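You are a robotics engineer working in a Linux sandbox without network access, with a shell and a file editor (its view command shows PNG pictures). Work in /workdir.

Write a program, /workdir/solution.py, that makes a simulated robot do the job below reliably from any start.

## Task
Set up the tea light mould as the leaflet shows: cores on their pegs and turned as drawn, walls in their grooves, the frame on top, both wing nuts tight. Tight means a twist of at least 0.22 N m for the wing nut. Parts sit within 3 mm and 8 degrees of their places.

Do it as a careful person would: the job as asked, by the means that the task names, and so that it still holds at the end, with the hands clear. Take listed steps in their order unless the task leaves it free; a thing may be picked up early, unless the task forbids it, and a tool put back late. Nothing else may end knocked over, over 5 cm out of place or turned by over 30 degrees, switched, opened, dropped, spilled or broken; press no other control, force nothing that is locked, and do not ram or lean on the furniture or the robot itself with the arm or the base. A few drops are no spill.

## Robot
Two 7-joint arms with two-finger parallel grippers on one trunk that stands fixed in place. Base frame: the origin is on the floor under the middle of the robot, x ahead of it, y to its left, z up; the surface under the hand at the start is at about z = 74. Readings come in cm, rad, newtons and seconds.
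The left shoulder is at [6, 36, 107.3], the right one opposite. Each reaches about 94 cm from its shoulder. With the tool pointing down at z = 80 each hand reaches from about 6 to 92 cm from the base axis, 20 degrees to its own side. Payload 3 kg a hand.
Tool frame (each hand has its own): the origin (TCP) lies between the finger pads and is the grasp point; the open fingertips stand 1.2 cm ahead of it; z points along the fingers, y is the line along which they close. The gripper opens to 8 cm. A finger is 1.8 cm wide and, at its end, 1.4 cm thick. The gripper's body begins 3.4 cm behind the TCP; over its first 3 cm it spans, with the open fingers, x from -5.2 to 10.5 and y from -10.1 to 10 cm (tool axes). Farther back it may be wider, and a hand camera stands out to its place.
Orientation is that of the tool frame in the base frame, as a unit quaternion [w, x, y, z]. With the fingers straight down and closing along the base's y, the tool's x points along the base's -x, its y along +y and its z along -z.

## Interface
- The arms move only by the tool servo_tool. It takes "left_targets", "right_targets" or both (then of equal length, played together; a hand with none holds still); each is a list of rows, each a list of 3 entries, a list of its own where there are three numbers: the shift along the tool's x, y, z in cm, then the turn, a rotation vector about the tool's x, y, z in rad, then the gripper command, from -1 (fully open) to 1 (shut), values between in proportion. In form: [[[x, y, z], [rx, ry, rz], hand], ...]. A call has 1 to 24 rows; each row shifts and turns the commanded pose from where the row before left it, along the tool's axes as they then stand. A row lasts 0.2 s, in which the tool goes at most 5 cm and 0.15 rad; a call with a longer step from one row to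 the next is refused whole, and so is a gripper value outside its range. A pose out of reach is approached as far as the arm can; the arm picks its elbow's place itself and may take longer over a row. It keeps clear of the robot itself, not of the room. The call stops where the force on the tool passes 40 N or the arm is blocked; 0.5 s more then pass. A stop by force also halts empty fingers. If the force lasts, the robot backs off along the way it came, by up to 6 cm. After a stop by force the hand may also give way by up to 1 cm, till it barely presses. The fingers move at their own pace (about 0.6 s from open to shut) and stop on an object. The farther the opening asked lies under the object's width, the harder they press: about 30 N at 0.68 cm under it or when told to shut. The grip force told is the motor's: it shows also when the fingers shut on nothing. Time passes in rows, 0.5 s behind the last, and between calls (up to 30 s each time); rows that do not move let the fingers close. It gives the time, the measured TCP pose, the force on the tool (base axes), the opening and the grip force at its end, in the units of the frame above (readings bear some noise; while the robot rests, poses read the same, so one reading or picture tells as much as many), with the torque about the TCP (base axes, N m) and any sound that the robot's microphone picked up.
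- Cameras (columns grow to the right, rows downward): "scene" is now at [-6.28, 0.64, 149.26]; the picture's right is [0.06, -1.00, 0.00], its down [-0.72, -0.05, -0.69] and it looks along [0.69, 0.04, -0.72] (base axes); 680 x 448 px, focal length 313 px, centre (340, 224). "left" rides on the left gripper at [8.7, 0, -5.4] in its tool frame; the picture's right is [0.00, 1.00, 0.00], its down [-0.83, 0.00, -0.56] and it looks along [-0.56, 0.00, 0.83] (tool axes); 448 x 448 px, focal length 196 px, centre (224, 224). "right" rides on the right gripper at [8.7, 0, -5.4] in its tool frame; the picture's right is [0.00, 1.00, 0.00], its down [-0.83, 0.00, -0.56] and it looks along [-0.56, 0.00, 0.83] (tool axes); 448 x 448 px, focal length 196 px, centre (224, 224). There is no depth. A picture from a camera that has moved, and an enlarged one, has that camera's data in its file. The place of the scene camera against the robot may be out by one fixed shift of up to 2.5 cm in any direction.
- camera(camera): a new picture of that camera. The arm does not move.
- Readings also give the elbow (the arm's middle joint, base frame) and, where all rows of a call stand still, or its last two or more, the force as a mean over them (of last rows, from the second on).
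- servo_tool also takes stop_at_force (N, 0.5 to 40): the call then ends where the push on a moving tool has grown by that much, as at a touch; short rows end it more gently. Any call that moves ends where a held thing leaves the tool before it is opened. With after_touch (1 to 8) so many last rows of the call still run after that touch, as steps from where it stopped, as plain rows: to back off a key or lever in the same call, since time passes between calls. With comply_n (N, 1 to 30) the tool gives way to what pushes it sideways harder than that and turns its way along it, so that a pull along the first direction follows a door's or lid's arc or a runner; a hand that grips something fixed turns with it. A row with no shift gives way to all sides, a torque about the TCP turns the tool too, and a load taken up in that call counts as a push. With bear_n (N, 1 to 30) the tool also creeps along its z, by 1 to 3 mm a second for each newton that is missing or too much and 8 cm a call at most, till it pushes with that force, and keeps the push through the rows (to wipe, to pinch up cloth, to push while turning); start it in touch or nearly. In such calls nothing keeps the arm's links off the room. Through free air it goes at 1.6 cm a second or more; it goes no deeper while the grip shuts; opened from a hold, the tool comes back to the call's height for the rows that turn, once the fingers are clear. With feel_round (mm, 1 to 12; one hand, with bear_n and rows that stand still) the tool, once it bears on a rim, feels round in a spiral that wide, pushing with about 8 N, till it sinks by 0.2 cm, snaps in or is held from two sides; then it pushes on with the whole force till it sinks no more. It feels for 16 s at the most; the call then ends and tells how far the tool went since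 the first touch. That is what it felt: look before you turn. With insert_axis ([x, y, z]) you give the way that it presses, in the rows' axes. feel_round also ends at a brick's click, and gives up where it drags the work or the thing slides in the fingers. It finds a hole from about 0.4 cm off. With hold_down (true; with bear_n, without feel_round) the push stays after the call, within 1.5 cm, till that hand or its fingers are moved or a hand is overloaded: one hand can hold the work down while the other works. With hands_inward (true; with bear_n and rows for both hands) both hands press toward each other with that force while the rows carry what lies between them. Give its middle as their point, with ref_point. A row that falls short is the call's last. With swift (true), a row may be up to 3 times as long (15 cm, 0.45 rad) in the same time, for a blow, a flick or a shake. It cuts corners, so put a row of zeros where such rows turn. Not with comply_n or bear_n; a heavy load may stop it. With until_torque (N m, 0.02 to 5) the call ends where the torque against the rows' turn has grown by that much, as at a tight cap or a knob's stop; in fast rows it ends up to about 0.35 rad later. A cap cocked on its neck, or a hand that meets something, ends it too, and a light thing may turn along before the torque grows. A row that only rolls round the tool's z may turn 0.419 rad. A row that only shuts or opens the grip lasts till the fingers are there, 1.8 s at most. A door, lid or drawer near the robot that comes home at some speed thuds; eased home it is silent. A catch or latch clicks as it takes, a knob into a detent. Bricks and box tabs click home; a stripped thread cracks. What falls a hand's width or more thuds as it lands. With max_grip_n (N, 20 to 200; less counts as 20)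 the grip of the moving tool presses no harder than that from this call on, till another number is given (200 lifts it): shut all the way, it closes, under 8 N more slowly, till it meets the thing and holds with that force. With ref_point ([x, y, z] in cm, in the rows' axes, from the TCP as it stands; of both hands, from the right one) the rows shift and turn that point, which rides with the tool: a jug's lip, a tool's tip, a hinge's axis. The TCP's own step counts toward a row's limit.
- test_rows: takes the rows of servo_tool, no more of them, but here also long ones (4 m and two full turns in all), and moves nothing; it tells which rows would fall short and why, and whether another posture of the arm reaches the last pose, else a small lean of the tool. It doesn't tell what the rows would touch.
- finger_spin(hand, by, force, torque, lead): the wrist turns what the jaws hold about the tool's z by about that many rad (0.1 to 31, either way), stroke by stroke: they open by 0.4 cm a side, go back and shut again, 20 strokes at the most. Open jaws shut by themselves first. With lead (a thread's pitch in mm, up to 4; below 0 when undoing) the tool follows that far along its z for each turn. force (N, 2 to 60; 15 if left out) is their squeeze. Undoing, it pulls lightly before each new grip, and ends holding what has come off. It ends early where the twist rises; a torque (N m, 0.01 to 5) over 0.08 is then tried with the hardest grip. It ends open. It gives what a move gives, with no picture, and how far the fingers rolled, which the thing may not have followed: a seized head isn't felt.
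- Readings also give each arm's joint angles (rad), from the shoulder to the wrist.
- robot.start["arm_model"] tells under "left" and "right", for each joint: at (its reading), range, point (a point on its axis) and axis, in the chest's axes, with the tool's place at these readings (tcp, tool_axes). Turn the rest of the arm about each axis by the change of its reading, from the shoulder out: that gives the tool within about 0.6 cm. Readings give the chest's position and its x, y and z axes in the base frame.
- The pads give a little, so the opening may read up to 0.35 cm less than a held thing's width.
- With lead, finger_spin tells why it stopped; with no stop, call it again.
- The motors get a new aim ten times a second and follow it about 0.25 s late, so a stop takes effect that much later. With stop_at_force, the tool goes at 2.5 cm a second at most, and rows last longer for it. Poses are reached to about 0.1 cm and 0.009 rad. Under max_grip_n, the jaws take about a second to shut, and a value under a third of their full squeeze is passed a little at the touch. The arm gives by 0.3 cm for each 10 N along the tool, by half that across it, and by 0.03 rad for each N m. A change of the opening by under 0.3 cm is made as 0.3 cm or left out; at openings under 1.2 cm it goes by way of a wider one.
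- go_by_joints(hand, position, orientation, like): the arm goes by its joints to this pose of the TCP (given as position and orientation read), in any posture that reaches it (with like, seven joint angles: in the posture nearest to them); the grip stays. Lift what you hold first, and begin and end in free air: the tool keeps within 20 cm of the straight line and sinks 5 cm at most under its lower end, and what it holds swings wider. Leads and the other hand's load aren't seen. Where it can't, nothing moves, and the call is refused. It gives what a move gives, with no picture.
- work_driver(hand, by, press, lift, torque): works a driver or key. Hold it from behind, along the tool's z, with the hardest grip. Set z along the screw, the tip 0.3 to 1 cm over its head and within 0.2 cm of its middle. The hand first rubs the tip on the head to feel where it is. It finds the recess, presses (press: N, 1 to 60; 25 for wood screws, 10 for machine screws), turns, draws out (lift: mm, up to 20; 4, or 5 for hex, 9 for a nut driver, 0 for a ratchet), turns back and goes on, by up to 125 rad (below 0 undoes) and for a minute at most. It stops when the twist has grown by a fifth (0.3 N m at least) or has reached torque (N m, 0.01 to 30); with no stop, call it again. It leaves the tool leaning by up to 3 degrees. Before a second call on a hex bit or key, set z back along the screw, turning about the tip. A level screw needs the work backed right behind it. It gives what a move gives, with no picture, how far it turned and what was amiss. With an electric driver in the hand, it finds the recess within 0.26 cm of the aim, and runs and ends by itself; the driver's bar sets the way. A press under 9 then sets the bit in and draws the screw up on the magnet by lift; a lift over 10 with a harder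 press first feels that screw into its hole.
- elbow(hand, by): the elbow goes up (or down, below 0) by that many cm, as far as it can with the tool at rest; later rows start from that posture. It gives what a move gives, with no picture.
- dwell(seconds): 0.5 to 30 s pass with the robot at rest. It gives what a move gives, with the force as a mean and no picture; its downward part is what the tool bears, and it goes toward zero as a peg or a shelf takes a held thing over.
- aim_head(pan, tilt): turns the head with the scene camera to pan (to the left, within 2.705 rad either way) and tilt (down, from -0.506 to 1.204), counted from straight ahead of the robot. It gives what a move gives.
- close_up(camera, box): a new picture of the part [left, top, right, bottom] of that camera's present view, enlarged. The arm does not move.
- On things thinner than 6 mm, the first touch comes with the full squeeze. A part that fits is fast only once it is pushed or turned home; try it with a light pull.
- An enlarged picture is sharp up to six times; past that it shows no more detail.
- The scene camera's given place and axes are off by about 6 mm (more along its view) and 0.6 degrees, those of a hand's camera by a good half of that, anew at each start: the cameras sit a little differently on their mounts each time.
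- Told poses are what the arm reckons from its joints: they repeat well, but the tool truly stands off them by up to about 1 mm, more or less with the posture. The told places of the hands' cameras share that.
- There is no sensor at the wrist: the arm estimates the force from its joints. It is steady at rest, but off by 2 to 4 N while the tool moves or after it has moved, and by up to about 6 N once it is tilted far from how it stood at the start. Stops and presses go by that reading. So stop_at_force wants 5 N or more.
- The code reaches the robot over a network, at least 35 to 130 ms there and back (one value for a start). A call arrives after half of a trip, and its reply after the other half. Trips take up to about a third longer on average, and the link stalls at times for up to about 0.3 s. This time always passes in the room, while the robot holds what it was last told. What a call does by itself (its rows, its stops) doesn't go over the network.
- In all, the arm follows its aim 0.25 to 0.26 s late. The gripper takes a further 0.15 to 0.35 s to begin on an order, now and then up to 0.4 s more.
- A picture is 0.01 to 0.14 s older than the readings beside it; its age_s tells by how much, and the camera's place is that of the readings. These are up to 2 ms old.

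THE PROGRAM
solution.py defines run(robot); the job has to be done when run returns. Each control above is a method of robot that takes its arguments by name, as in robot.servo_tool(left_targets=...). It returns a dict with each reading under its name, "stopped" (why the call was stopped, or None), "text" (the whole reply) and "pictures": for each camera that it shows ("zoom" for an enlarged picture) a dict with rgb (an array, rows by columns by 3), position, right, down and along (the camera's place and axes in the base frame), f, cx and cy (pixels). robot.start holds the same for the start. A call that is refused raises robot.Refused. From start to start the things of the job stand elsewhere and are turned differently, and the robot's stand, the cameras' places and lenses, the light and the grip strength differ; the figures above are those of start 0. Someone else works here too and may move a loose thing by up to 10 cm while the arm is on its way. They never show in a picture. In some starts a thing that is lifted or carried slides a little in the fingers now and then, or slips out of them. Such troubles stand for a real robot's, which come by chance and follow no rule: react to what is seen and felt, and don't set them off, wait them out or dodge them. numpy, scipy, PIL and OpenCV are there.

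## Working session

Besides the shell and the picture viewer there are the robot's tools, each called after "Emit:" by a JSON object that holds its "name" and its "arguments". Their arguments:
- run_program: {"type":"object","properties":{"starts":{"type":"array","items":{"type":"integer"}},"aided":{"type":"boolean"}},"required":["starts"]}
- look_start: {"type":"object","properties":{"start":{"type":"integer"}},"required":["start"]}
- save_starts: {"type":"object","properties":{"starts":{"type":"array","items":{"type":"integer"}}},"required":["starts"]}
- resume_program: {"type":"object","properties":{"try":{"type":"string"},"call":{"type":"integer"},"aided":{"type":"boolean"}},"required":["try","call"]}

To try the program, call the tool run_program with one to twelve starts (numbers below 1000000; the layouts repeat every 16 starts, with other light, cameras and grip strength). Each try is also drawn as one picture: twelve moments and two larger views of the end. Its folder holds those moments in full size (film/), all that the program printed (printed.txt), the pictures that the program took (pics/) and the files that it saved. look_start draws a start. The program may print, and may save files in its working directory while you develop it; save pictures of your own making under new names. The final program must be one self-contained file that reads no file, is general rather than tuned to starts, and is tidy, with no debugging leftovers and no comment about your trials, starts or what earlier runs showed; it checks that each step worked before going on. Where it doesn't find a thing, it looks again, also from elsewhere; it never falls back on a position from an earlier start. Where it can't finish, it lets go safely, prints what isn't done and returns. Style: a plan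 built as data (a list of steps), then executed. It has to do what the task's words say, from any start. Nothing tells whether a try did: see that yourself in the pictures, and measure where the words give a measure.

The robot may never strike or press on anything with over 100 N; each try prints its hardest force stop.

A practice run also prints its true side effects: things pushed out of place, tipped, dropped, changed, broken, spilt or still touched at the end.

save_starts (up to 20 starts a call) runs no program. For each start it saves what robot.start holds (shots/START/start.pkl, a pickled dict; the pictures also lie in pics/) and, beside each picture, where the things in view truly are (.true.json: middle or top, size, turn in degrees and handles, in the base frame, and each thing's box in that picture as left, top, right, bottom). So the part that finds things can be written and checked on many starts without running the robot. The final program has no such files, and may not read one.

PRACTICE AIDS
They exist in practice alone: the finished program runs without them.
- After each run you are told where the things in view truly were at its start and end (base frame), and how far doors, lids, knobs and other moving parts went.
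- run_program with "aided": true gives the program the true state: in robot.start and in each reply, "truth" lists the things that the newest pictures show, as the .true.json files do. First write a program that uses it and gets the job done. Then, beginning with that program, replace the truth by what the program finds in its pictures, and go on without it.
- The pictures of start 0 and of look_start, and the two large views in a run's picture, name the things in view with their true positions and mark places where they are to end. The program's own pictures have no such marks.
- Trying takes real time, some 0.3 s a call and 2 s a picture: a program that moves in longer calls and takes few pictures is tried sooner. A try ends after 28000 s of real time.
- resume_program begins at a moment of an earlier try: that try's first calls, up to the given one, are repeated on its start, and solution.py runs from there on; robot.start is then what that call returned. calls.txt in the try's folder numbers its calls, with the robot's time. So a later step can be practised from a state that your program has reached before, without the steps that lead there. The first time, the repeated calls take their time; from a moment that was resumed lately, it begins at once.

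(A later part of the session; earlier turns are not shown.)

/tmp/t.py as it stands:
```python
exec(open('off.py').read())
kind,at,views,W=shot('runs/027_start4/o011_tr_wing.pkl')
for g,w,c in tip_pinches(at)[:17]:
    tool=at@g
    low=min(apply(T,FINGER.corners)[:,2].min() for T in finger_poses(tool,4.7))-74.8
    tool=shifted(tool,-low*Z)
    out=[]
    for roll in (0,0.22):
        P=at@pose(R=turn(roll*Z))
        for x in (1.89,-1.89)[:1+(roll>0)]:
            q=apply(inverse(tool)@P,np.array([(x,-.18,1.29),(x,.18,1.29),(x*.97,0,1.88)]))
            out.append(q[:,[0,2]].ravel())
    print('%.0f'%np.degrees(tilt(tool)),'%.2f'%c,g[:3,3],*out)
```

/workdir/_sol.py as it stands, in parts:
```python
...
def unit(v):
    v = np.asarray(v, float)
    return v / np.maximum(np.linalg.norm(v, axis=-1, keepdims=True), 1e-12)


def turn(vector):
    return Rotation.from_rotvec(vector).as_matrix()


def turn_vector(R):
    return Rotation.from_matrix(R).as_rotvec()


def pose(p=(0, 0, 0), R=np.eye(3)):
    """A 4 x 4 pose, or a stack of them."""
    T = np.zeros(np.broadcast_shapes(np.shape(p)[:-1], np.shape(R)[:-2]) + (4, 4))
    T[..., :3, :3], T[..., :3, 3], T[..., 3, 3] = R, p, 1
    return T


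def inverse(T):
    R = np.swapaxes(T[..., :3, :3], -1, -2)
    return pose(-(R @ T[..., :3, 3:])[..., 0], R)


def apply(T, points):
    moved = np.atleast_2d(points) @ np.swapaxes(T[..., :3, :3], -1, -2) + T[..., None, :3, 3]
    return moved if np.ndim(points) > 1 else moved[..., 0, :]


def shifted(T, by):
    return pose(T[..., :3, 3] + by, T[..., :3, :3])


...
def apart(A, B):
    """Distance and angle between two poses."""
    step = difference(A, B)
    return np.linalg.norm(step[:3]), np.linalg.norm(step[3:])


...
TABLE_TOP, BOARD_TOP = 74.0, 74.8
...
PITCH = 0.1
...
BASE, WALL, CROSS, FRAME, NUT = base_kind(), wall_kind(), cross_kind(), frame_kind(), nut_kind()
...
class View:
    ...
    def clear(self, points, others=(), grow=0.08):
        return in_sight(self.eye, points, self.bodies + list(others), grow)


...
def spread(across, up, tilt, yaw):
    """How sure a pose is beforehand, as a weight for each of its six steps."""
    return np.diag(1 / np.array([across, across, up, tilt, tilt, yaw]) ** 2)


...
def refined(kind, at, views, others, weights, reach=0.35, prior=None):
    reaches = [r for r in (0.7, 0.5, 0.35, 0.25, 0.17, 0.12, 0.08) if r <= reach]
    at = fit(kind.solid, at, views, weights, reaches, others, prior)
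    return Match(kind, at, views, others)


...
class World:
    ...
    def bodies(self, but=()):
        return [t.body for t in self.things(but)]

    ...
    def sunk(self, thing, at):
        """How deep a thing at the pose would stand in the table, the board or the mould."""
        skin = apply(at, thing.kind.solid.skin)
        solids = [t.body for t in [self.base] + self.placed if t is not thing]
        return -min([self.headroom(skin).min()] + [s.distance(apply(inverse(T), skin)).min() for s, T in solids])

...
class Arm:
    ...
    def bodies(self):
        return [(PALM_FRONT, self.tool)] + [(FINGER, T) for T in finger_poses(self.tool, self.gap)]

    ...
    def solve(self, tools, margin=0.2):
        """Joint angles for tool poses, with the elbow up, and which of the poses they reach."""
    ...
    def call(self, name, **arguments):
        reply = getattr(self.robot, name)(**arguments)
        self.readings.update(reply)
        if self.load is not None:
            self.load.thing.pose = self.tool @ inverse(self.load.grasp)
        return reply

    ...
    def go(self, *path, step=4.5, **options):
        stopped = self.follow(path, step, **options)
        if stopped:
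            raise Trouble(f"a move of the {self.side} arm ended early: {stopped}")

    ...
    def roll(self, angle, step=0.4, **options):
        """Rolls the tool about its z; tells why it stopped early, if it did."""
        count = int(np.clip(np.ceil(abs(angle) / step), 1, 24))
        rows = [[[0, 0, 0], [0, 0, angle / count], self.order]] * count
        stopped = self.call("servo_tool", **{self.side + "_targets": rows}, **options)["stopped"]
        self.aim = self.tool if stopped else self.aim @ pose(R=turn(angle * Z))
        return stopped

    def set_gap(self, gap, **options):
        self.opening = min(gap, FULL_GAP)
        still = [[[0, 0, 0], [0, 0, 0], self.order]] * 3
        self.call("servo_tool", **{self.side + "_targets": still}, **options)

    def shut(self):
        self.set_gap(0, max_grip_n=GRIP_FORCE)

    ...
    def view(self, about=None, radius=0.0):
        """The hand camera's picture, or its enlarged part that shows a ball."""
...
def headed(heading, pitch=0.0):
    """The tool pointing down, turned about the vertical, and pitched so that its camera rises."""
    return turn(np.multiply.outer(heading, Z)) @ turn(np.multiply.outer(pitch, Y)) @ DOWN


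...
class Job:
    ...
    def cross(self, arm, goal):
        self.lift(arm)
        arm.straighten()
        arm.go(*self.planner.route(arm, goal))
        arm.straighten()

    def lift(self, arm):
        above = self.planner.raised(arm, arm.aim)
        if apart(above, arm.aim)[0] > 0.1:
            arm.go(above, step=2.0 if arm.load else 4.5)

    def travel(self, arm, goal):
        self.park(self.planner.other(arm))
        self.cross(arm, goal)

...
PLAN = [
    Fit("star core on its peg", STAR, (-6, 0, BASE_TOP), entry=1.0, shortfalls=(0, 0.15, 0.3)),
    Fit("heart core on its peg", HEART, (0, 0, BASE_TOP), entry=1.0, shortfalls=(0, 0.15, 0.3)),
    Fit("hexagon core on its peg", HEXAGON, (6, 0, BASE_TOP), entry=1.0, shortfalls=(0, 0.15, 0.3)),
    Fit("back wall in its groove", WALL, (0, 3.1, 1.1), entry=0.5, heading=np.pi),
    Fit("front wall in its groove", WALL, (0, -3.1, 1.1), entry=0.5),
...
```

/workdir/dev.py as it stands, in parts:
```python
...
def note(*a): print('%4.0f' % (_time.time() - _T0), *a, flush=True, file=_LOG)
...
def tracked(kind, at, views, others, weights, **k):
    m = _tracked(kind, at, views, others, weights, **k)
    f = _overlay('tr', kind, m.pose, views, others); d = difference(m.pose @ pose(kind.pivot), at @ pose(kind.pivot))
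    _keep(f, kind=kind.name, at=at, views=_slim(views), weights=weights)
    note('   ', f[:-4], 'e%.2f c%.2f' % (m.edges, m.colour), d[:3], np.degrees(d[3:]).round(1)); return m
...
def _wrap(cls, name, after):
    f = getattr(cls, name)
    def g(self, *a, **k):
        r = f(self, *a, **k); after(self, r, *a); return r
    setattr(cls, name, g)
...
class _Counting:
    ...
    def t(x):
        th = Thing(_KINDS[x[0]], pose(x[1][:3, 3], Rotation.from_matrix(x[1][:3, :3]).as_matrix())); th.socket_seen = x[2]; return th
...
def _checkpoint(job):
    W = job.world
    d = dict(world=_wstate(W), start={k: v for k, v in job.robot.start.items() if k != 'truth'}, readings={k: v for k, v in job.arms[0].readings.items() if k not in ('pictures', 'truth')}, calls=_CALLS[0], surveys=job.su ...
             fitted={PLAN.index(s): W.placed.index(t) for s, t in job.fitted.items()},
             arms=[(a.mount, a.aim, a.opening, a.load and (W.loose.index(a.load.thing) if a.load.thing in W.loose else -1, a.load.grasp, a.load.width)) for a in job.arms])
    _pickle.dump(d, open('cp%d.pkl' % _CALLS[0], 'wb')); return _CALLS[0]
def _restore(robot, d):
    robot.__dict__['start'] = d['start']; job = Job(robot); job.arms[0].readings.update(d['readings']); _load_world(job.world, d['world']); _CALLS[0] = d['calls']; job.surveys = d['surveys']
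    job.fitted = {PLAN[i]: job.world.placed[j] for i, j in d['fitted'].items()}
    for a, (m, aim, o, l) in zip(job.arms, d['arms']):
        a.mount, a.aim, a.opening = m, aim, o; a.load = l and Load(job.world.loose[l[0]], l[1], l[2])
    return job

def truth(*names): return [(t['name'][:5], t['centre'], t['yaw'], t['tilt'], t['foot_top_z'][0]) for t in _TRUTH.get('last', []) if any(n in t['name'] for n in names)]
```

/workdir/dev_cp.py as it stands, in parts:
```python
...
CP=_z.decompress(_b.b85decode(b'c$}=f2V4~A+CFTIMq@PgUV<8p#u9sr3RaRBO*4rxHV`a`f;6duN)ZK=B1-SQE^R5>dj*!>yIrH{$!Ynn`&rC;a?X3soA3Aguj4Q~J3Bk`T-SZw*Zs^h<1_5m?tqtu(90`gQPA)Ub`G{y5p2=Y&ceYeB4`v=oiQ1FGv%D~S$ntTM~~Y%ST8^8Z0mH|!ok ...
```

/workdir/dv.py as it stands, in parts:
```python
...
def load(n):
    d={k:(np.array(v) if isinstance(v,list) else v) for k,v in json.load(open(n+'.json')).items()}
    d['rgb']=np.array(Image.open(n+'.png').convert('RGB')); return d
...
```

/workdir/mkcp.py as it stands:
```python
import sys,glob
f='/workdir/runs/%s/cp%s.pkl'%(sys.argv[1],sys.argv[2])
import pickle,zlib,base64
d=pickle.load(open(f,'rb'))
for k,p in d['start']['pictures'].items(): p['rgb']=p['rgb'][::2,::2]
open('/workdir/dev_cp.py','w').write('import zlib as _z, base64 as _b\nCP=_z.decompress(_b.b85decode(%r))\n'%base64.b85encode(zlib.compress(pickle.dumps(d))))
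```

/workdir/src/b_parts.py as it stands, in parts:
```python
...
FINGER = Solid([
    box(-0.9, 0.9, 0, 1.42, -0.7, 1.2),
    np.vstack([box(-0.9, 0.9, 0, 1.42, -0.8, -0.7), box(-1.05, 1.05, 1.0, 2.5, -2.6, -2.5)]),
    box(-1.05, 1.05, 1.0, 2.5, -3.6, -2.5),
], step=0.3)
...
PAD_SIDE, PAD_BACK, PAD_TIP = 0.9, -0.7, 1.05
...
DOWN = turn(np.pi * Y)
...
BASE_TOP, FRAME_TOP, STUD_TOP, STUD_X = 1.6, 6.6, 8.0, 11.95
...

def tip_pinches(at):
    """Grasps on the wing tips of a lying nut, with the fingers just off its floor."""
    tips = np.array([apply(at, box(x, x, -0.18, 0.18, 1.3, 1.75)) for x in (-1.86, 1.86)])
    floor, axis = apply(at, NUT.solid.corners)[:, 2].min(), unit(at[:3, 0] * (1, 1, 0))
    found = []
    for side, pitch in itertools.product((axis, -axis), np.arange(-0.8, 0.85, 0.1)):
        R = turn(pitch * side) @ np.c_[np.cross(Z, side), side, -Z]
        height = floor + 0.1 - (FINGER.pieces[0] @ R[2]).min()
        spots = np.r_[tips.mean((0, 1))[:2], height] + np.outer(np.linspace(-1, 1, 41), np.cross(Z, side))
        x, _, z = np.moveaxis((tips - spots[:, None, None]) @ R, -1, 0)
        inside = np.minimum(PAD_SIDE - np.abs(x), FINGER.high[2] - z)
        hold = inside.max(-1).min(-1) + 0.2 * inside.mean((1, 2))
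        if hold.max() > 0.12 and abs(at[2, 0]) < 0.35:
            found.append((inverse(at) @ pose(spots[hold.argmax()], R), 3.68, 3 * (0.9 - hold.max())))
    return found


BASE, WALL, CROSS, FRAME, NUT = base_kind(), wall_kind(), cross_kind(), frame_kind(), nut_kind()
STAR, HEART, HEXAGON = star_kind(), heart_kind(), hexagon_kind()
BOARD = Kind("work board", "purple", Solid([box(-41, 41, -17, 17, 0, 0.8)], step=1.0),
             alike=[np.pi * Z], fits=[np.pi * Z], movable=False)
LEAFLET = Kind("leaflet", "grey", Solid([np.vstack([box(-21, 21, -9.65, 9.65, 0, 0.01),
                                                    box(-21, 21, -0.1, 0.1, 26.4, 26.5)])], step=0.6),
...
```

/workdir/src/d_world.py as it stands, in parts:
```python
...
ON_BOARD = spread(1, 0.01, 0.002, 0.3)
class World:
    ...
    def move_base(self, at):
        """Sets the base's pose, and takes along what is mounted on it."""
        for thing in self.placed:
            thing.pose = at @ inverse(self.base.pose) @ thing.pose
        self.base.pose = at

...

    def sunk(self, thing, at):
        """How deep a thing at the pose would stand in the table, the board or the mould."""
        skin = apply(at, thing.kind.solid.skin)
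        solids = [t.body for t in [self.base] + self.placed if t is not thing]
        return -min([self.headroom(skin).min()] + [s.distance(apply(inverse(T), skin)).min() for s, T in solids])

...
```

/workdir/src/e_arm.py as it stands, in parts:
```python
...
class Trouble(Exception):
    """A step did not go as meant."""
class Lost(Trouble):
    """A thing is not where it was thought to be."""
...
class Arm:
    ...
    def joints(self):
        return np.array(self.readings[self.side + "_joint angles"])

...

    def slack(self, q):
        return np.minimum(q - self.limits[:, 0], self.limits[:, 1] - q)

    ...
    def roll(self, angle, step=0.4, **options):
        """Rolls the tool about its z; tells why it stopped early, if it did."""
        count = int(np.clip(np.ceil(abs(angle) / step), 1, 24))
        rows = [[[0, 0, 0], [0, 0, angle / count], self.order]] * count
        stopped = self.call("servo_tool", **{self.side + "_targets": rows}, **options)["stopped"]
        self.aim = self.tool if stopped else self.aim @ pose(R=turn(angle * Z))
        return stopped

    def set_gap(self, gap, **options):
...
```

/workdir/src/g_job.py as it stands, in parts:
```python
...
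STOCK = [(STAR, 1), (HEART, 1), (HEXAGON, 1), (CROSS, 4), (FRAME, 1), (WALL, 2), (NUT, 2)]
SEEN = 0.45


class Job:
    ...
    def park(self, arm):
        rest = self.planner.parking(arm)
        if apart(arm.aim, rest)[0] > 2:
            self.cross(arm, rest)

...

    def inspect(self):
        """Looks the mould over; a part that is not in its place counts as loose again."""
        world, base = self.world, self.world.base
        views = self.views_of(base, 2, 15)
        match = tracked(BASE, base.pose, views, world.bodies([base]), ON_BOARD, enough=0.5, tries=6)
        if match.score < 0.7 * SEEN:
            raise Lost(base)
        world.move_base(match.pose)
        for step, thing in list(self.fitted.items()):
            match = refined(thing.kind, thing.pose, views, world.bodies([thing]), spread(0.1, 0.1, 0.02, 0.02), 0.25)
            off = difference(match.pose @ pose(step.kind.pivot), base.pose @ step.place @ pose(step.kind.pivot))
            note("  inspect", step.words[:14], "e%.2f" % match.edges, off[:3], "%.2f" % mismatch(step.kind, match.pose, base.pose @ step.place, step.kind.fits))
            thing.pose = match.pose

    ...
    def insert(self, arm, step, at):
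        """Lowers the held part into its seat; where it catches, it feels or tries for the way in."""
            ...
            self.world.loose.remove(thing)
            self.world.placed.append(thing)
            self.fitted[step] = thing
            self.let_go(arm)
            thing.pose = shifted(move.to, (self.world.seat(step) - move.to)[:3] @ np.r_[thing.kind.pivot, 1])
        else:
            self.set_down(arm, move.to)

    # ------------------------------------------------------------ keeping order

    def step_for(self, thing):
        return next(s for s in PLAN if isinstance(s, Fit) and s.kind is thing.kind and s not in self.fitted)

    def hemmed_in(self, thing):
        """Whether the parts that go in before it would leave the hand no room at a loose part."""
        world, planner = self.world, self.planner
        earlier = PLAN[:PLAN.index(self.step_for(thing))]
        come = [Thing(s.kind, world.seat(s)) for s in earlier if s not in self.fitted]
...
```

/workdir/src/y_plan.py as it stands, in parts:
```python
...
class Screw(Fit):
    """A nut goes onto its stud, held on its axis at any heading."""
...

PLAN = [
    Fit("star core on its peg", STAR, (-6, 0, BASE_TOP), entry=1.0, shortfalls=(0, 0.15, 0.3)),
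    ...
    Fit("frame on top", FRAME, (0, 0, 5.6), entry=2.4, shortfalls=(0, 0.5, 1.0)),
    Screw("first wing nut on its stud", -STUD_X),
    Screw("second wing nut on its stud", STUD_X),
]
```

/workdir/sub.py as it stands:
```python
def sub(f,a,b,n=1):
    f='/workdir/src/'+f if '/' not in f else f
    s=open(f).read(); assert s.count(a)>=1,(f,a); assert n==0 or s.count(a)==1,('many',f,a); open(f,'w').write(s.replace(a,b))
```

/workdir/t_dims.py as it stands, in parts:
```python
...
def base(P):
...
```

```bash
cd /workdir && python3 - <<'E'
from sub import sub
s=open('src/b_parts.py').read()
a=s.index('def tip_pinches'); b=s.index('BASE, WALL, CROSS, FRAME, NUT =')
s=s[:a]+'''def tip_pinches(at):
    """Grasps on the wing tips of a lying nut, with the fingers just off its floor.

    The first finger to touch may roll the nut, so the pads also cover a tip that has sunk.
    """
    tips = apply(at, np.array([(-1.89, 0, 1.33), (1.89, 0, 1.33)]))
    floor, axis = apply(at, NUT.solid.corners)[:, 2].min(), unit(at[:3, 0] * (1, 1, 0))
    tips = np.vstack([tips, np.minimum(tips, (np.inf, np.inf, floor + 0.4))])
    found = []
    for side, pitch in itertools.product((axis, -axis), np.arange(-0.8, 0.85, 0.1)):
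        R = turn(pitch * side) @ np.c_[np.cross(Z, side), side, -Z]
        height = floor + 0.1 - (FINGER.pieces[0] @ R[2]).min()
        spots = np.r_[tips.mean(0)[:2], height] + np.outer(np.linspace(-1, 1, 41), np.cross(Z, side))
        x, _, z = np.moveaxis((tips - spots[:, None]) @ R, -1, 0)
        aside = PAD_SIDE - np.abs(x).max(-1)
        hold = np.minimum(aside - 0.1, FINGER.high[2] - z.max(-1)) + 0.1 * aside
        if hold.max() > 0.05 and abs(at[2, 0]) < 0.35:
            found.append((inverse(at) @ pose(spots[hold.argmax()], R), 3.68, 5 * (0.45 - hold.max())))
    return found


'''+s[b:]
open('src/b_parts.py','w').write(s)
E
python3 /tmp/t.py
cat > dev_nut.py <<'E'
def tr(arm):
    arm.view(); return [(t[0][0], t[1][:2], t[2], t[3], t[4]) for t in truth('wing', 'frame', 'base') if t[1][2] > 77]
def hover(job, arm, nut):
    W = job.world
    stud = min([apply(W.base.pose, (x, 0, FRAME_TOP + 1.5)) for x in (-STUD_X, STUD_X)], key=lambda p: np.linalg.norm(p - nut.middle))
    yaw = np.arctan2(nut.pose[1, 0], nut.pose[0, 0])
    tools = pose(stud, headed(yaw + np.array([0, np.pi])))
    q = arm.solve(tools)[0][:, 6]; room = (arm.limits[6, 1] - q) if arm.side == 'right' else q - arm.limits[6, 0]
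    tool = tools[np.argmax(np.where(room < 5.6, room, 0))]; note('room', room)
    arm.opening = 5.2
    job.travel(arm, shifted(tool, 3.5 * Z))
    m = tracked(NUT, nut.pose, [arm.view(nut.middle, 4)], W.bodies([nut]), spread(0.1, 0.3, 0.01, 0.3)); note('seen', m.pose[:3, 3], tr(arm))
    tool[:2, 3] = m.pose[:2, 3]
    arm.go(shifted(tool, 3 * Z)); arm.go(tool, step=0.5, stop_at_force=8)
def tz(arm):
    r = arm.call('dwell', seconds=0.6); return r[arm.side + '_ft_torque'][2]
def run(robot):
    job = _restore(_Counting(robot), _pickle.loads(CP)); W = job.world
    try:
        nuts = [job.fitted[s] for s in PLAN[10:]]
        for nut, yaw in zip(nuts, (112, -132)): nut.pose = pose(nut.pose[:3, 3] * (1, 1, 0) + 81.6 * Z, turn(np.radians(yaw) * Z))
        L, R = job.arms
        hover(job, L, nuts[0])
        for k in range(3):
            L.shut(); s = L.roll(np.pi, until_torque=0.3); note('L', s, L.gap, tr(L)); L.set_gap(5.2); L.roll(-np.pi)
        job.lift(L)
        for arm, nut in ((R, nuts[1]), (L, nuts[0]), (R, nuts[1])):
            hover(job, arm, nut); done = False
            for k in range(6):
                arm.shut(); t0 = [tz(arm) for _ in range(3)]; curve = []
                for j in range(8):
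                    s = arm.roll(np.pi / 8, step=0.1); curve.append(tz(arm))
                    if s or curve[-1] - np.mean(t0) > 0.55: done = True; break
                note(arm.side, k, s, 'gap', arm.gap, t0, curve, arm.readings[arm.side + '_force'], tr(arm))
                arm.set_gap(5.2)
                if done: break
                arm.roll(-np.pi)
            note('open', tz(arm), tr(arm)); nut.pose = pose(nut.pose[:3, 3], arm.tool[:3, :3] @ DOWN)
            job.lift(arm)
        note('END cp', _checkpoint(job))
    except Exception:
        note(_tb.format_exc()[-700:])
E
python3 mkcp.py 027_start4 666 && python3 build.py dev.py dev_cp.py dev_nut.py
```

```text
46 1.31 [-0.    0.83  1.03] [ 0.49  0.83  0.23  0.58 -0.05  1.13] [ 0.19  0.54 -0.06  0.3  -0.34  0.85] [0.78 1.12 0.53 0.87 0.23 1.41]
40 1.33 [-0.    0.85  1.13] [ 0.49  0.83  0.26  0.55 -0.08  1.07] [ 0.22  0.51 -0.01  0.24 -0.34  0.76] [0.75 1.14 0.52 0.87 0.18 1.37]
34 1.30 [-0.    0.85  1.28] [ 0.53  0.79  0.32  0.49 -0.06  0.97] [ 0.29  0.44  0.09  0.15 -0.29  0.64] [0.76 1.12 0.56 0.83 0.16 1.3 ]
29 1.18 [-0.    0.84  1.38] [ 0.53  0.78  0.35  0.46 -0.08  0.9 ] [ 0.33  0.41  0.16  0.1  -0.27  0.55] [0.72 1.13 0.55 0.82 0.11 1.25]
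23 1.12 [-0.    0.81  1.48] [ 0.53  0.76  0.39  0.43 -0.09  0.82] [ 0.36  0.38  0.23  0.05 -0.24  0.45] [0.69 1.13 0.55 0.81 0.07 1.19]
17 1.03 [-0.    0.76  1.58] [ 0.53  0.74  0.43  0.39 -0.09  0.74] [ 0.41  0.34  0.3   0.   -0.2   0.36] [0.65 1.13 0.55 0.79 0.03 1.12]
11 0.90 [-0.    0.71  1.68] [ 0.54  0.71  0.47  0.36 -0.07  0.65] [ 0.46  0.3   0.39 -0.04 -0.15  0.26] [0.62 1.11 0.55 0.76 0.01 1.04]
6 0.74 [-0.    0.64  1.73] [ 0.51  0.68  0.47  0.33 -0.09  0.56] [ 0.47  0.27  0.43 -0.08 -0.13  0.17] [ 0.55  1.09  0.52  0.74 -0.05  0.96]
0 0.30 [-0.    0.55  1.33] [ 0.04  0.65  0.04  0.29 -0.55  0.47] [ 0.04  0.23  0.04 -0.12 -0.55  0.07] [ 0.04  1.06  0.04  0.7  -0.55  0.87]
6 0.74 [-0.    0.64  0.93] [-0.43  0.69 -0.4   0.33 -1.    0.45] [-0.39  0.28 -0.35 -0.07 -0.96  0.06] [-0.47  1.1  -0.44  0.75 -1.04  0.85]
11 0.90 [-0.    0.71  0.98] [-0.46  0.73 -0.39  0.37 -1.01  0.43] [-0.38  0.32 -0.31 -0.03 -0.93  0.04] [-0.54  1.12 -0.47  0.78 -1.09  0.82]
17 1.03 [-0.    0.76  1.08] [-0.46  0.76 -0.35  0.42 -0.97  0.41] [-0.33  0.36 -0.23  0.03 -0.85  0.03] [-0.58  1.15 -0.47  0.81 -1.08  0.8 ]
23 1.12 [-0.    0.81  1.18] [-0.45  0.79 -0.31  0.46 -0.93  0.39] [-0.29  0.41 -0.15  0.08 -0.77  0.03] [-0.61  1.17 -0.48  0.84 -1.08  0.76]
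29 1.18 [-0.    0.84  1.28] [-0.46  0.81 -0.28  0.5  -0.89  0.37] [-0.26  0.45 -0.09  0.14 -0.7   0.02] [-0.65  1.17 -0.48  0.86 -1.08  0.72]
34 1.30 [-0.    0.85  1.38] [-0.46  0.83 -0.26  0.54 -0.85  0.35] [-0.23  0.49 -0.03  0.2  -0.62  0.02] [-0.69  1.17 -0.49  0.88 -1.07  0.68]
40 1.33 [-0.    0.85  1.53] [-0.43  0.88 -0.19  0.6  -0.76  0.36] [-0.16  0.56  0.07  0.29 -0.5   0.05] [-0.69  1.19 -0.46  0.92 -1.02  0.67]
46 1.31 [-0.    0.83  1.63] [-0.43  0.89 -0.17  0.64 -0.71  0.34] [-0.13  0.6   0.12  0.36 -0.43  0.06] [-0.72  1.18 -0.47  0.93 -1.    0.62]
2015 lines
```

Emit:
{"name": "resume_program", "arguments": {"try": "027_start4", "call": 666, "aided": true}}

```text
start 4: the program ran to its end; ended at 1782 s after 363 calls; force stops 1, the hardest at 40 N; side effects: none; picture: runs/028_start4/film.png
truly, at the start (base frame, cm): mould base middle [60.3, 8.6, 78.8], turned -88.0 degrees; star core middle [69.1, -29.5, 76.1], turned 158.0 degrees; heart core middle [76.4, 16.1, 76.1], turned -68.0 degrees; hexagon core middle [41.5, -7.2, 75.3], turned 91.0 degrees; grooved wall middle [67.3, 27.5, 77.0], turned 173.0 degrees; grooved wall middle [47.0, -27.5, 77.0], turned -92.0 degrees; cross wall middle [55.2, 34.0, 76.8], turned -16.0 degrees; cross wall middle [68.7, 18.5, 76.8], turned -143.0 degrees; cross wall middle [80.0, -15.0, 76.5], turned -114.0 degrees; cross wall middle [58.9, -17.2, 76.8], turned -170.0 degrees; clamp frame middle [48.5, 8.2, 75.3], turned -88.0 degrees; wing nut middle [68.3, 9.7, 75.5], turned 58.0 degrees; wing nut middle [63.3, -14.5, 75.5], turned 4.0 degrees; work board middle [60.3, 8.6, 74.4], turned -88.0 degrees
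truly, at the end (base frame, cm): mould base middle [49.5, 27.0, 78.7], turned 148.0 degrees; star core middle [54.5, 23.6, 77.7], turned 148.0 degrees; heart core middle [49.5, 27.0, 77.6], turned 148.0 degrees; hexagon core middle [44.4, 30.2, 77.6], turned -32.0 degrees; grooved wall middle [47.9, 24.3, 78.0], turned -32.0 degrees; grooved wall middle [51.2, 29.6, 78.1], turned 148.0 degrees; cross wall middle [57.1, 22.2, 78.4], turned -32.0 degrees; cross wall middle [52.1, 25.4, 78.3], turned -32.0 degrees; cross wall middle [47.0, 28.6, 78.2], turned 148.0 degrees; clamp frame middle [49.4, 27.0, 80.8], turned 148.0 degrees; wing nut middle [59.5, 20.6, 82.5], turned -102.0 degrees; wing nut middle [39.4, 33.3, 82.2], turned 1.0 degrees; work board middle [60.3, 8.6, 74.4], turned -88.0 degrees; mould leaflet middle [94.8, 18.3, 87.3], turned -99.0 degrees
```

```bash
cd /workdir; grep -v "_tr_\|inspect" runs/028_start4/log.txt | cut -c1-400
```

```text
 376 room [5.94 2.8 ]
 386 seen [59.64 20.57 81.59] [('m', [60.2, 8.7], -87.0, 0, 74.8), ('c', [60.2, 8.6], -87.0, 0, 80.4), ('w', [59.7, 20.6], 112.0, 0, 81.6), ('w', [60.8, -3.2], -132.0, 0, 81.6)]
 392   gap 1.41 29.6 [0.6, -0.3, 1.1]
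 405 L None 1.41 [('m', [60.2, 8.7], -87.0, 0, 74.8), ('c', [60.2, 8.6], -87.0, 0, 80.4), ('w', [59.7, 20.6], -68.0, 0, 81.6), ('w', [60.8, -3.2], -132.0, 0, 81.6)]
 411   gap 1.41 31.0 [0.1, 0.2, 1.0]
 418 L None 1.41 [('m', [60.2, 8.7], -87.0, 0, 74.8), ('c', [60.2, 8.6], -87.0, 0, 80.4), ('w', [59.7, 20.6], 113.0, 0, 81.5), ('w', [60.8, -3.2], -132.0, 0, 81.6)]
 425   gap 1.41 30.4 [-0.2, 0.2, 0.7]
 435 L None 1.41 [('m', [60.2, 8.7], -87.0, 0, 74.8), ('c', [60.2, 8.6], -87.0, 0, 80.4), ('w', [59.7, 20.6], -67.0, 0, 81.5), ('w', [60.8, -3.2], -132.0, 0, 81.6)]
 439 room [5.41 2.27]
 447 seen [60.79 -3.24 81.48] [('m', [60.2, 8.7], -87.0, 0, 74.8), ('c', [60.2, 8.6], -87.0, 0, 80.4), ('w', [59.7, 20.6], -67.0, 0, 81.5), ('w', [60.8, -3.2], -132.0, 0, 81.6)]
 452   gap 1.41 30.2 [0.4, 1.5, 0.5]
 516 right 0 None gap 1.41 [0.09, 0.08, 0.1] [-0.01, 0.13, 0.1, 0.06, 0.12, 0.16, 0.12, 0.03] [1.0, 0.0, 0.0] [('m', [60.2, 8.7], -87.0, 0, 74.8), ('c', [60.2, 8.7], -87.0, 0, 80.4), ('w', [59.7, 20.6], -67.0, 0, 81.5), ('w', [60.7, -3.2], 48.0, 0, 81.5)]
 523   gap 1.41 30.7 [1.4, -0.1, 0.7]
 590 right 1 None gap 1.41 [0.03, 0.05, 0.05] [0.01, 0.12, 0.09, 0.04, 0.08, 0.01, 0.03, -0.06] [0.3, -2.3, 0.6] [('m', [60.2, 8.7], -87.0, 0, 74.8), ('c', [60.2, 8.7], -87.0, 0, 80.4), ('w', [59.7, 20.6], -67.0, 0, 81.5), ('w', [60.7, -3.1], -132.0, 0, 81.5)]
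 598   gap 1.41 29.2 [1.0, 2.4, -0.3]
 662 right 2 None gap 1.41 [0.07, 0.06, 0.07] [0.06, -0.06, -0.01, 0.08, -0.08, -0.01, 0.0, -0.01] [0.1, 1.5, 0.0] [('m', [60.2, 8.7], -87.0, 0, 74.8), ('c', [60.2, 8.7], -87.0, 0, 80.4), ('w', [59.7, 20.6], -67.0, 0, 81.5), ('w', [60.7, -3.1], 49.0, 0, 81.4)]
 669   gap 1.41 30.4 [0.8, 2.3, 1.7]
 728 right 3 None gap 1.41 [0.0, -0.01, -0.01] [0.08, 0.09, 0.01, -0.04, -0.03, -0.05, 0.11, -0.05] [-1.3, 0.6, 0.9] [('m', [60.2, 8.7], -87.0, 0, 74.8), ('c', [60.2, 8.7], -87.0, 0, 80.4), ('w', [59.7, 20.6], -67.0, 0, 81.5), ('w', [60.8, -3.2], -130.0, 0, 81.4)]
 734   gap 1.41 30.4 [0.0, 0.6, 2.5]
 791 right 4 None gap 1.44 [0.01, 0.01, 0.01] [0.11, 0.16, 0.22, 0.16, 0.37, 0.58] [-0.2, 0.9, 0.4] [('m', [60.2, 8.7], -88.0, 0, 74.8), ('c', [60.1, 8.7], -88.0, 0, 80.4), ('w', [59.7, 20.6], -67.0, 0, 81.5), ('w', [60.7, -3.1], 125.0, 0, 81.4)]
 795 open 0.07 [('m', [60.2, 8.7], -88.0, 0, 74.8), ('c', [60.1, 8.7], -88.0, 0, 80.4), ('w', [59.7, 20.6], -67.0, 0, 81.5), ('w', [60.7, -3.1], 125.0, 0, 81.4)]
 795 room [5.94 2.8 ]
 801 seen [59.65 20.67 81.42] [('m', [60.2, 8.7], -88.0, 0, 74.8), ('c', [60.1, 8.7], -88.0, 0, 80.4), ('w', [59.7, 20.6], -67.0, 0, 81.5), ('w', [60.7, -3.1], 125.0, 0, 81.4)]
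 806   gap 1.41 30.3 [-0.2, -0.4, 2.6]
 879 left 0 None gap 1.33 [0.1, 0.12, 0.11] [-0.1, 0.09, 0.03, 0.08, -0.04, -0.03, -0.08, 0.13] [0.1, -3.7, 3.0] [('m', [60.1, 8.8], -87.0, 0, 74.8), ('c', [60.1, 8.7], -88.0, 0, 80.4), ('w', [59.6, 20.7], 136.0, 0, 81.4), ('w', [60.7, -3.1], 125.0, 0, 81.4)]
 889   gap 1.33 32.5 [-0.1, -0.3, 1.2]
 980 left 1 None gap 1.41 [-0.02, -0.02, -0.01] [-0.03, -0.15, -0.09, 0.03, -0.03, 0.2, 0.28, 0.45] [-2.5, -3.9, 1.1] [('m', [49.7, 14.1], -147.0, 1, 74.5), ('c', [49.7, 14.1], -147.0, 1, 80.1), ('w', [59.6, 20.6], -37.0, 1, 81.4), ('w', [39.7, 7.6], 66.0, 1, 81.1)]
 989   gap 1.41 32.6 [0.5, -1.0, 0.9]
1025 left 2 None gap 1.44 [0.3, 0.31, 0.32] [0.45, 0.55, 0.88] [-3.2, -3.6, 2.3] [('m', [49.5, 27.0], 148.0, 0, 74.6), ('c', [49.5, 27.0], 148.0, 1, 80.2), ('w', [59.5, 20.6], -102.0, 1, 81.4), ('w', [39.4, 33.4], 1.0, 1, 81.2)]
1030 open 0.0 [('m', [49.5, 27.0], 148.0, 1, 74.5), ('c', [49.4, 27.0], 148.0, 1, 80.1), ('w', [59.5, 20.6], -102.0, 1, 81.4), ('w', [39.4, 33.3], 1.0, 1, 81.1)]
1031 room [ 3.07 -0.07]
1040 seen [60.67 -3.25 81.5 ] [('m', [49.5, 27.0], 148.0, 1, 74.5), ('c', [49.4, 27.0], 148.0, 1, 80.1), ('w', [59.5, 20.6], -102.0, 1, 81.4), ('w', [39.4, 33.3], 1.0, 1, 81.1)]
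1042   gap 0.00 14.2 [0.3, -0.1, 1.3]
1056 right 0 None gap 0.0 [-0.01, -0.01, 0.0] [0.1, 0.03, -0.01, 0.04, 0.07, 0.06, 0.03, 0.06] [1.0, 1.1, 0.2] [('m', [49.5, 27.0], 148.0, 1, 74.5), ('c', [49.4, 27.0], 148.0, 1, 80.1), ('w', [59.5, 20.6], -102.0, 1, 81.4), ('w', [39.4, 33.3], 1.0, 1, 81.1)]
1060   gap 0.00 21.0 [1.4, 2.8, 0.8]
1074 right 1 None gap 0.0 [0.02, 0.03, 0.02] [0.02, 0.08, 0.01, 0.04, 0.05, 0.01, 0.04, 0.0] [0.0, 0.7, -1.1] [('m', [49.5, 27.0], 148.0, 1, 74.5), ('c', [49.4, 27.0], 148.0, 1, 80.1), ('w', [59.5, 20.6], -102.0, 1, 81.4), ('w', [39.4, 33.3], 1.0, 1, 81.1)]
1078   gap 0.00 22.3 [0.1, 2.5, 0.9]
1092 right 2 None gap 0.0 [0.07, 0.08, 0.07] [0.07, 0.12, 0.06, 0.06, 0.03, 0.09, 0.1, -0.1] [0.0, 2.1, -0.8] [('m', [49.5, 27.0], 148.0, 1, 74.5), ('c', [49.4, 27.0], 148.0, 1, 80.1), ('w', [59.5, 20.6], -102.0, 1, 81.4), ('w', [39.4, 33.3], 1.0, 1, 81.1)]
1096   gap 0.00 27.5 [1.2, 1.8, -0.5]
1110 right 3 None gap 0.0 [-0.08, -0.08, -0.08] [-0.02, 0.07, 0.08, 0.04, -0.02, 0.04, -0.05, 0.05] [1.7, 1.6, 1.2] [('m', [49.5, 27.0], 148.0, 1, 74.5), ('c', [49.4, 27.0], 148.0, 1, 80.1), ('w', [59.5, 20.6], -102.0, 1, 81.4), ('w', [39.4, 33.3], 1.0, 1, 81.1)]
1114   gap 0.00 20.6 [-0.2, 1.7, 0.8]
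1128 right 4 None gap 0.0 [0.13, 0.13, 0.13] [0.05, -0.02, -0.02, 0.08, 0.03, 0.11, 0.07, 0.04] [0.4, 1.1, 0.0] [('m', [49.5, 27.0], 148.0, 1, 74.5), ('c', [49.4, 27.0], 148.0, 1, 80.1), ('w', [59.5, 20.6], -102.0, 1, 81.4), ('w', [39.4, 33.3], 1.0, 1, 81.1)]
1132   gap 0.00 22.4 [2.2, 1.6, 0.0]
1147 right 5 None gap 0.0 [0.08, 0.08, 0.08] [-0.02, 0.13, 0.07, -0.01, 0.01, 0.12, 0.18, 0.01] [1.2, 1.8, 0.9] [('m', [49.5, 27.0], 148.0, 1, 74.5), ('c', [49.4, 27.0], 148.0, 1, 80.1), ('w', [59.5, 20.6], -102.0, 1, 81.4), ('w', [39.4, 33.3], 1.0, 1, 81.1)]
1151 open -0.02 [('m', [49.5, 27.0], 148.0, 1, 74.5), ('c', [49.4, 27.0], 148.0, 1, 80.1), ('w', [59.5, 20.6], -102.0, 1, 81.4), ('w', [39.4, 33.3], 1.0, 1, 81.1)]
1151 END cp 1029
```

```bash
cd /workdir
python3 - <<'E'
import json,glob
for n in range(16):
    t=json.load(open(f'/workdir/survey/{n}/truth.json'))
    t=t if isinstance(t,list) else t.get('things',t)
    def flat(x):
        for a in x:
            if isinstance(a,list): yield from flat(a)
            else: yield a
    b=[x for x in flat(t) if x['name'] in('mould base','work board')]
    d={x['name']:(x['centre'][:2],x['yaw']) for x in b}
    print(n,d)
E
python3 - <<'E'
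import sys; sys.path.insert(0,'/workdir')
from sub import sub
sub('e_arm.py','''    def slack(self, q):''','''    def roll_room(self):
        """How far the tool can still roll backwards and forwards about its z."""
        room = np.abs(self.limits[6] - self.joints[6]) - 0.2
        return room if self.axes[6] @ self.zero_tool[:3, 2] > 0 else room[::-1]

    def slack(self, q):''')
sub('e_arm.py','''        """Rolls the tool about its z; tells why it stopped early, if it did."""
        count = int(np.clip(np.ceil(abs(angle) / step), 1, 24))
        rows = [[[0, 0, 0], [0, 0, angle / count], self.order]] * count
        stopped = self.call("servo_tool", **{self.side + "_targets": rows}, **options)["stopped"]
        self.aim = self.tool if stopped else self.aim @ pose(R=turn(angle * Z))
        return stopped
''','''        """Rolls the tool about its z; tells how far it came, and why it stopped early, if it did."""
        count, goal = int(np.clip(np.ceil(abs(angle) / step), 1, 24)), self.aim @ pose(R=turn(angle * Z))
        rows = [[[0, 0, 0], [0, 0, angle / count], self.order]] * count
        halfway = self.tool @ pose(R=turn(angle / 2 * Z))
        stopped = self.call("servo_tool", **{self.side + "_targets": rows}, **options)["stopped"]
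        self.aim = self.tool if stopped or apart(self.tool, goal)[1] > 0.05 else goal
        return angle / 2 + turn_vector((inverse(halfway) @ self.tool)[:3, :3])[2], stopped
''')
sub('g_job.py','''    # ------------------------------------------------------------ keeping order
''','''    # ------------------------------------------------------------ the nuts

    def straddle(self, arm, step):
        """Lowers open jaws round a nut on its stud, so that its wings point out between them."""
        world, nut = self.world, self.fitted[step]

        def tools(headings):
            return pose(apply(world.base.pose, np.r_[step.place[:2, 3], FRAME_TOP + 1.5]), headed(headings))

        headings = np.arange(24) * np.pi / 12
        q, reached = arm.solve(tools(headings))
        heading = headings[np.argmax(arm.slack(q)[:, 6] * reached)]
        arm.opening = WING_GAP
        self.cross(arm, shifted(tools(heading), 3.5 * Z))
        views = [arm.view(nut.middle, radius) for radius in (4, 13)]
        self.track_base(views)
        match = world.locate_nut(step, nut, views[:1])
        if match.edges < SEEN:
            raise Lost(nut)
        nut.pose = match.pose
        arm.go(shifted(tools(heading), 3 * Z), tools(heading), step=0.5, stop_at_force=8)
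        wings = (inverse(arm.aim) @ nut.pose)[:3, 0]
        arm.roll((np.arctan2(wings[1], wings[0]) + np.pi / 2) % np.pi - np.pi / 2)

    def regrip(self, arm, nut):
        """Takes a nut by its hub, half a turn farther back if the wrist allows."""
        if arm.opening < WING_GAP:
            arm.set_gap(WING_GAP)
        if arm.roll_room()[0] > np.pi and arm.roll(-np.pi)[0] > 0.3 - np.pi:
            raise Trouble(f"the {arm.side} hand cannot turn back")
        arm.shut()
        if not 1.15 < arm.gap < 1.75:
            raise Lost(nut, "is not between the fingers by its hub")

    def tighten(self, step):
        """With a hand on each nut, one turns while the other keeps the mould from turning along.

        The higher nut is turned first, so that the frame comes down level.
        """
        seats = sorted(step.seats, key=lambda s: -self.world.seat(s)[1, 3])
        nuts = {arm: self.fitted[seat] for arm, seat in zip(self.arms, seats)}
        self.park(self.arms[1])
        for arm, seat in zip(self.arms, seats):
            self.straddle(arm, seat)
            self.regrip(arm, nuts[arm])
        heights = np.array([nut.pose[2, 3] - BOARD_TOP - FRAME_TOP for nut in nuts.values()])
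        heights = dict(zip(nuts, heights if np.ptp(heights) > 0.2 else [heights.mean()] * 2))
        firm = set()
        for _ in range(60):
            arm = max((a for a in self.arms if a not in firm), key=heights.get)
            came, stopped = arm.roll(min(np.pi, arm.roll_room()[1]), 0.4 if heights[arm] > 0.2 else 0.14,
                                     until_torque=step.torque)
            note("stroke", arm.side, "h%.2f came %.2f" % (heights[arm], came), stopped, arm.readings[arm.side + "_ft_torque"], [a.readings[a.side + "_force"] for a in self.arms])
            heights[arm] -= PITCH * came / (2 * np.pi)
            nuts[arm].pose = pose(nuts[arm].pose[:3, 3], arm.tool[:3, :3] @ DOWN)
            if came > 0.9:
                firm.clear()
            if stopped and "torque" not in stopped:
                raise Trouble(f"the {arm.side} hand was stopped at its nut: {stopped}")
            if stopped:
                firm.add(arm)
            if len(firm) == 2:
                return
            self.regrip(arm, nuts[arm])
        raise Trouble("the wing nuts do not get tight")

    # ------------------------------------------------------------ keeping order
''')
sub('g_job.py','''        match = tracked(BASE, base.pose, views, world.bodies([base]), ON_BOARD, enough=0.5, tries=6)
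        if match.score < 0.7 * SEEN:
            raise Lost(base)
        world.move_base(match.pose)
''','''        self.track_base(views)
''',0)
sub('g_job.py','''    def inspect(self):''','''    def track_base(self, views):
        world, base = self.world, self.world.base
        match = tracked(BASE, base.pose, views, world.bodies([base]), ON_BOARD, enough=0.5, tries=6)
        if match.score < 0.7 * SEEN:
            raise Lost(base)
        world.move_base(match.pose)

    def inspect(self):''')
sub('g_job.py','SEEN = 0.45\n','SEEN = 0.45\nWING_GAP = 5.2\n')
sub('d_world.py','''    def sunk(self, thing, at):''','''    def locate_nut(self, step, nut, views):
        """The best match for a nut on its stud, at any heading and height."""
        stud, others = self.seat(step)[:2, 3], self.bodies([nut])
        starts = [pose(np.r_[stud, BOARD_TOP + FRAME_TOP + height], turn(k * np.pi / 6 * Z))
                  for height in (0.1, 0.6) for k in range(6)]
        matches = [refined(NUT, at, views, others, spread(0.04, 0.3, 0.02, 0.5)) for at in starts]
        return max(matches, key=lambda m: m.edges)

    def sunk(self, thing, at):''')
sub('y_plan.py','''PLAN = [''','''class Tighten:
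    """The nuts of the given steps are screwed down; the torque leaves a margin for its rough reading."""

    def __init__(self, words, seats, torque):
        self.words, self.seats, self.torque = words, seats, torque


NUTS = [Screw("first wing nut on its stud", -STUD_X), Screw("second wing nut on its stud", STUD_X)]
PLAN = [''')
sub('y_plan.py','''    Screw("first wing nut on its stud", -STUD_X),
    Screw("second wing nut on its stud", STUD_X),
]''','''    *NUTS,
    Tighten("both wing nuts tight", NUTS, torque=0.5),
]''')
E
cat > dev_nut.py <<'E'
def tr(arm):
    arm.view(); return [(t[0][0], t[1][:2], t[2], t[3], t[4]) for t in truth('wing', 'frame', 'base') if t[1][2] > 77]
def tz(arm):
    r = arm.call('dwell', seconds=0.6); return r[arm.side + '_ft_torque'][2]
_wrap(Job, 'straddle', lambda j, r, arm, step: note('straddle', j.fitted[step].pose[:3, 3], np.degrees(np.arctan2(*j.fitted[step].pose[1::-1, 0])), arm.tool[:3, 3], arm.joints, tr(arm)))
def run(robot):
    job = _restore(_Counting(robot), _pickle.loads(CP)); W = job.world
    try:
        L, R = job.arms
        job.tighten(PLAN[-1])
        note('done', tz(L), tz(R), tr(L))
        for a in job.arms: a.set_gap(5.2)
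        note('open', tz(L), tz(R), tr(L), _checkpoint(job))
        # worst case headings
        for hl, hr in ((0, 0), (np.pi / 2, -np.pi / 2), (-np.pi / 2, np.pi / 2)):
            for a, h in ((L, hl), (R, hr)):
                want = W.base.pose[:3, :3] @ turn((h + np.pi / 2) * Z) @ DOWN
                ang = turn_vector(a.aim[:3, :3].T @ want)[2]; back, fwd = a.roll_room()
                ang = next((x for x in (ang, ang - 2 * np.pi, ang + 2 * np.pi) if -back < x < fwd), None)
                if ang is not None: note('worst', a.side, ang, a.roll(ang), a.tool[:3, 3], a.tool[:3, 0], a.readings[a.side + '_force'], a.readings[a.side + '_elbow'])
        note(tr(L))
        for a in job.arms: job.lift(a)
        for a in job.arms: job.park(a)
        PLAN[-1].torque = 0.9
        job.tighten(PLAN[-1])
        note('done', tz(L), tz(R), tr(L))
        for a in job.arms: a.set_gap(5.2)
        note('open', tz(L), tz(R), tr(L))
        for a in job.arms: job.lift(a)
        note('END cp', _checkpoint(job))
    except Exception:
        note(_tb.format_exc()[-700:])
E
python3 build.py dev.py dev_cp.py dev_nut.py
```

```text
0 {'mould base': ([76.6, 14.8], -89.0), 'work board': ([63.4, 9.9], -89.0)}
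1 {'mould base': ([51.2, 9.9], -90.0), 'work board': ([51.2, 9.9], -90.0)}
2 {'mould base': ([51.6, 0.8], -89.0), 'work board': ([51.6, 0.8], -89.0)}
3 {'mould base': ([54.8, 3.0], -90.0), 'work board': ([54.8, 3.0], -90.0)}
4 {'mould base': ([60.3, 8.6], -88.0), 'work board': ([60.3, 8.6], -88.0)}
5 {'mould base': ([65.6, 0.0], -90.0), 'work board': ([65.6, 0.0], -90.0)}
6 {'mould base': ([48.3, 3.3], -89.0), 'work board': ([48.3, 3.3], -89.0)}
7 {'mould base': ([56.2, 4.9], -92.0), 'work board': ([56.2, 4.9], -92.0)}
8 {'mould base': ([52.9, 4.3], -93.0), 'work board': ([52.9, 4.3], -93.0)}
9 {'mould base': ([60.4, 8.1], 63.0), 'work board': ([51.7, 7.4], -90.0)}
10 {'mould base': ([65.8, 17.2], 113.0), 'work board': ([57.3, 11.3], -86.0)}
11 {'mould base': ([69.0, -0.2], -83.0), 'work board': ([68.1, -2.8], -88.0)}
12 {'mould base': ([51.8, 10.8], -86.0), 'work board': ([51.8, 10.8], -86.0)}
13 {'mould base': ([53.7, -3.1], -82.0), 'work board': ([50.1, 0.2], -90.0)}
14 {'mould base': ([47.3, -9.3], 87.0), 'work board': ([46.6, 3.6], -91.0)}
15 {'mould base': ([61.6, 4.3], -92.0), 'work board': ([61.6, 4.3], -92.0)}
2105 lines
```

Emit:
{"name": "resume_program", "arguments": {"try": "027_start4", "call": 666, "aided": true}}

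```text
start 4: the program ran to its end; ended at 1501 s after 114 calls; force stops 0; side effects: none; picture: runs/029_start4/film.png
truly, at the start (base frame, cm): mould base middle [60.3, 8.6, 78.8], turned -88.0 degrees; star core middle [69.1, -29.5, 76.1], turned 158.0 degrees; heart core middle [76.4, 16.1, 76.1], turned -68.0 degrees; hexagon core middle [41.5, -7.2, 75.3], turned 91.0 degrees; grooved wall middle [67.3, 27.5, 77.0], turned 173.0 degrees; grooved wall middle [47.0, -27.5, 77.0], turned -92.0 degrees; cross wall middle [55.2, 34.0, 76.8], turned -16.0 degrees; cross wall middle [68.7, 18.5, 76.8], turned -143.0 degrees; cross wall middle [80.0, -15.0, 76.5], turned -114.0 degrees; cross wall middle [58.9, -17.2, 76.8], turned -170.0 degrees; clamp frame middle [48.5, 8.2, 75.3], turned -88.0 degrees; wing nut middle [68.3, 9.7, 75.5], turned 58.0 degrees; wing nut middle [63.3, -14.5, 75.5], turned 4.0 degrees; work board middle [60.3, 8.6, 74.4], turned -88.0 degrees
truly, at the end (base frame, cm): mould base middle [60.2, 8.8, 78.8], turned -88.0 degrees; star core middle [60.2, 14.8, 77.7], turned -87.0 degrees; heart core middle [60.2, 8.8, 77.7], turned -88.0 degrees; hexagon core middle [60.4, 2.8, 77.7], turned 92.0 degrees; grooved wall middle [63.3, 8.9, 78.1], turned 92.0 degrees; grooved wall middle [57.1, 8.7, 78.1], turned -88.0 degrees; cross wall middle [59.9, 17.8, 78.4], turned 92.0 degrees; cross wall middle [60.1, 11.8, 78.4], turned 92.0 degrees; cross wall middle [60.5, -0.2, 78.4], turned -88.0 degrees; cross wall middle [60.3, 5.8, 78.4], turned -88.0 degrees; clamp frame middle [60.2, 8.7, 80.9], turned -88.0 degrees; wing nut middle [59.8, 20.7, 82.4], turned -89.0 degrees; wing nut middle [60.6, -3.1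, 82.4], turned 148.0 degrees; work board middle [60.3, 8.6, 74.4], turned -88.0 degrees; mould leaflet middle [94.8, 18.3, 87.3], turned -99.0 degrees
```

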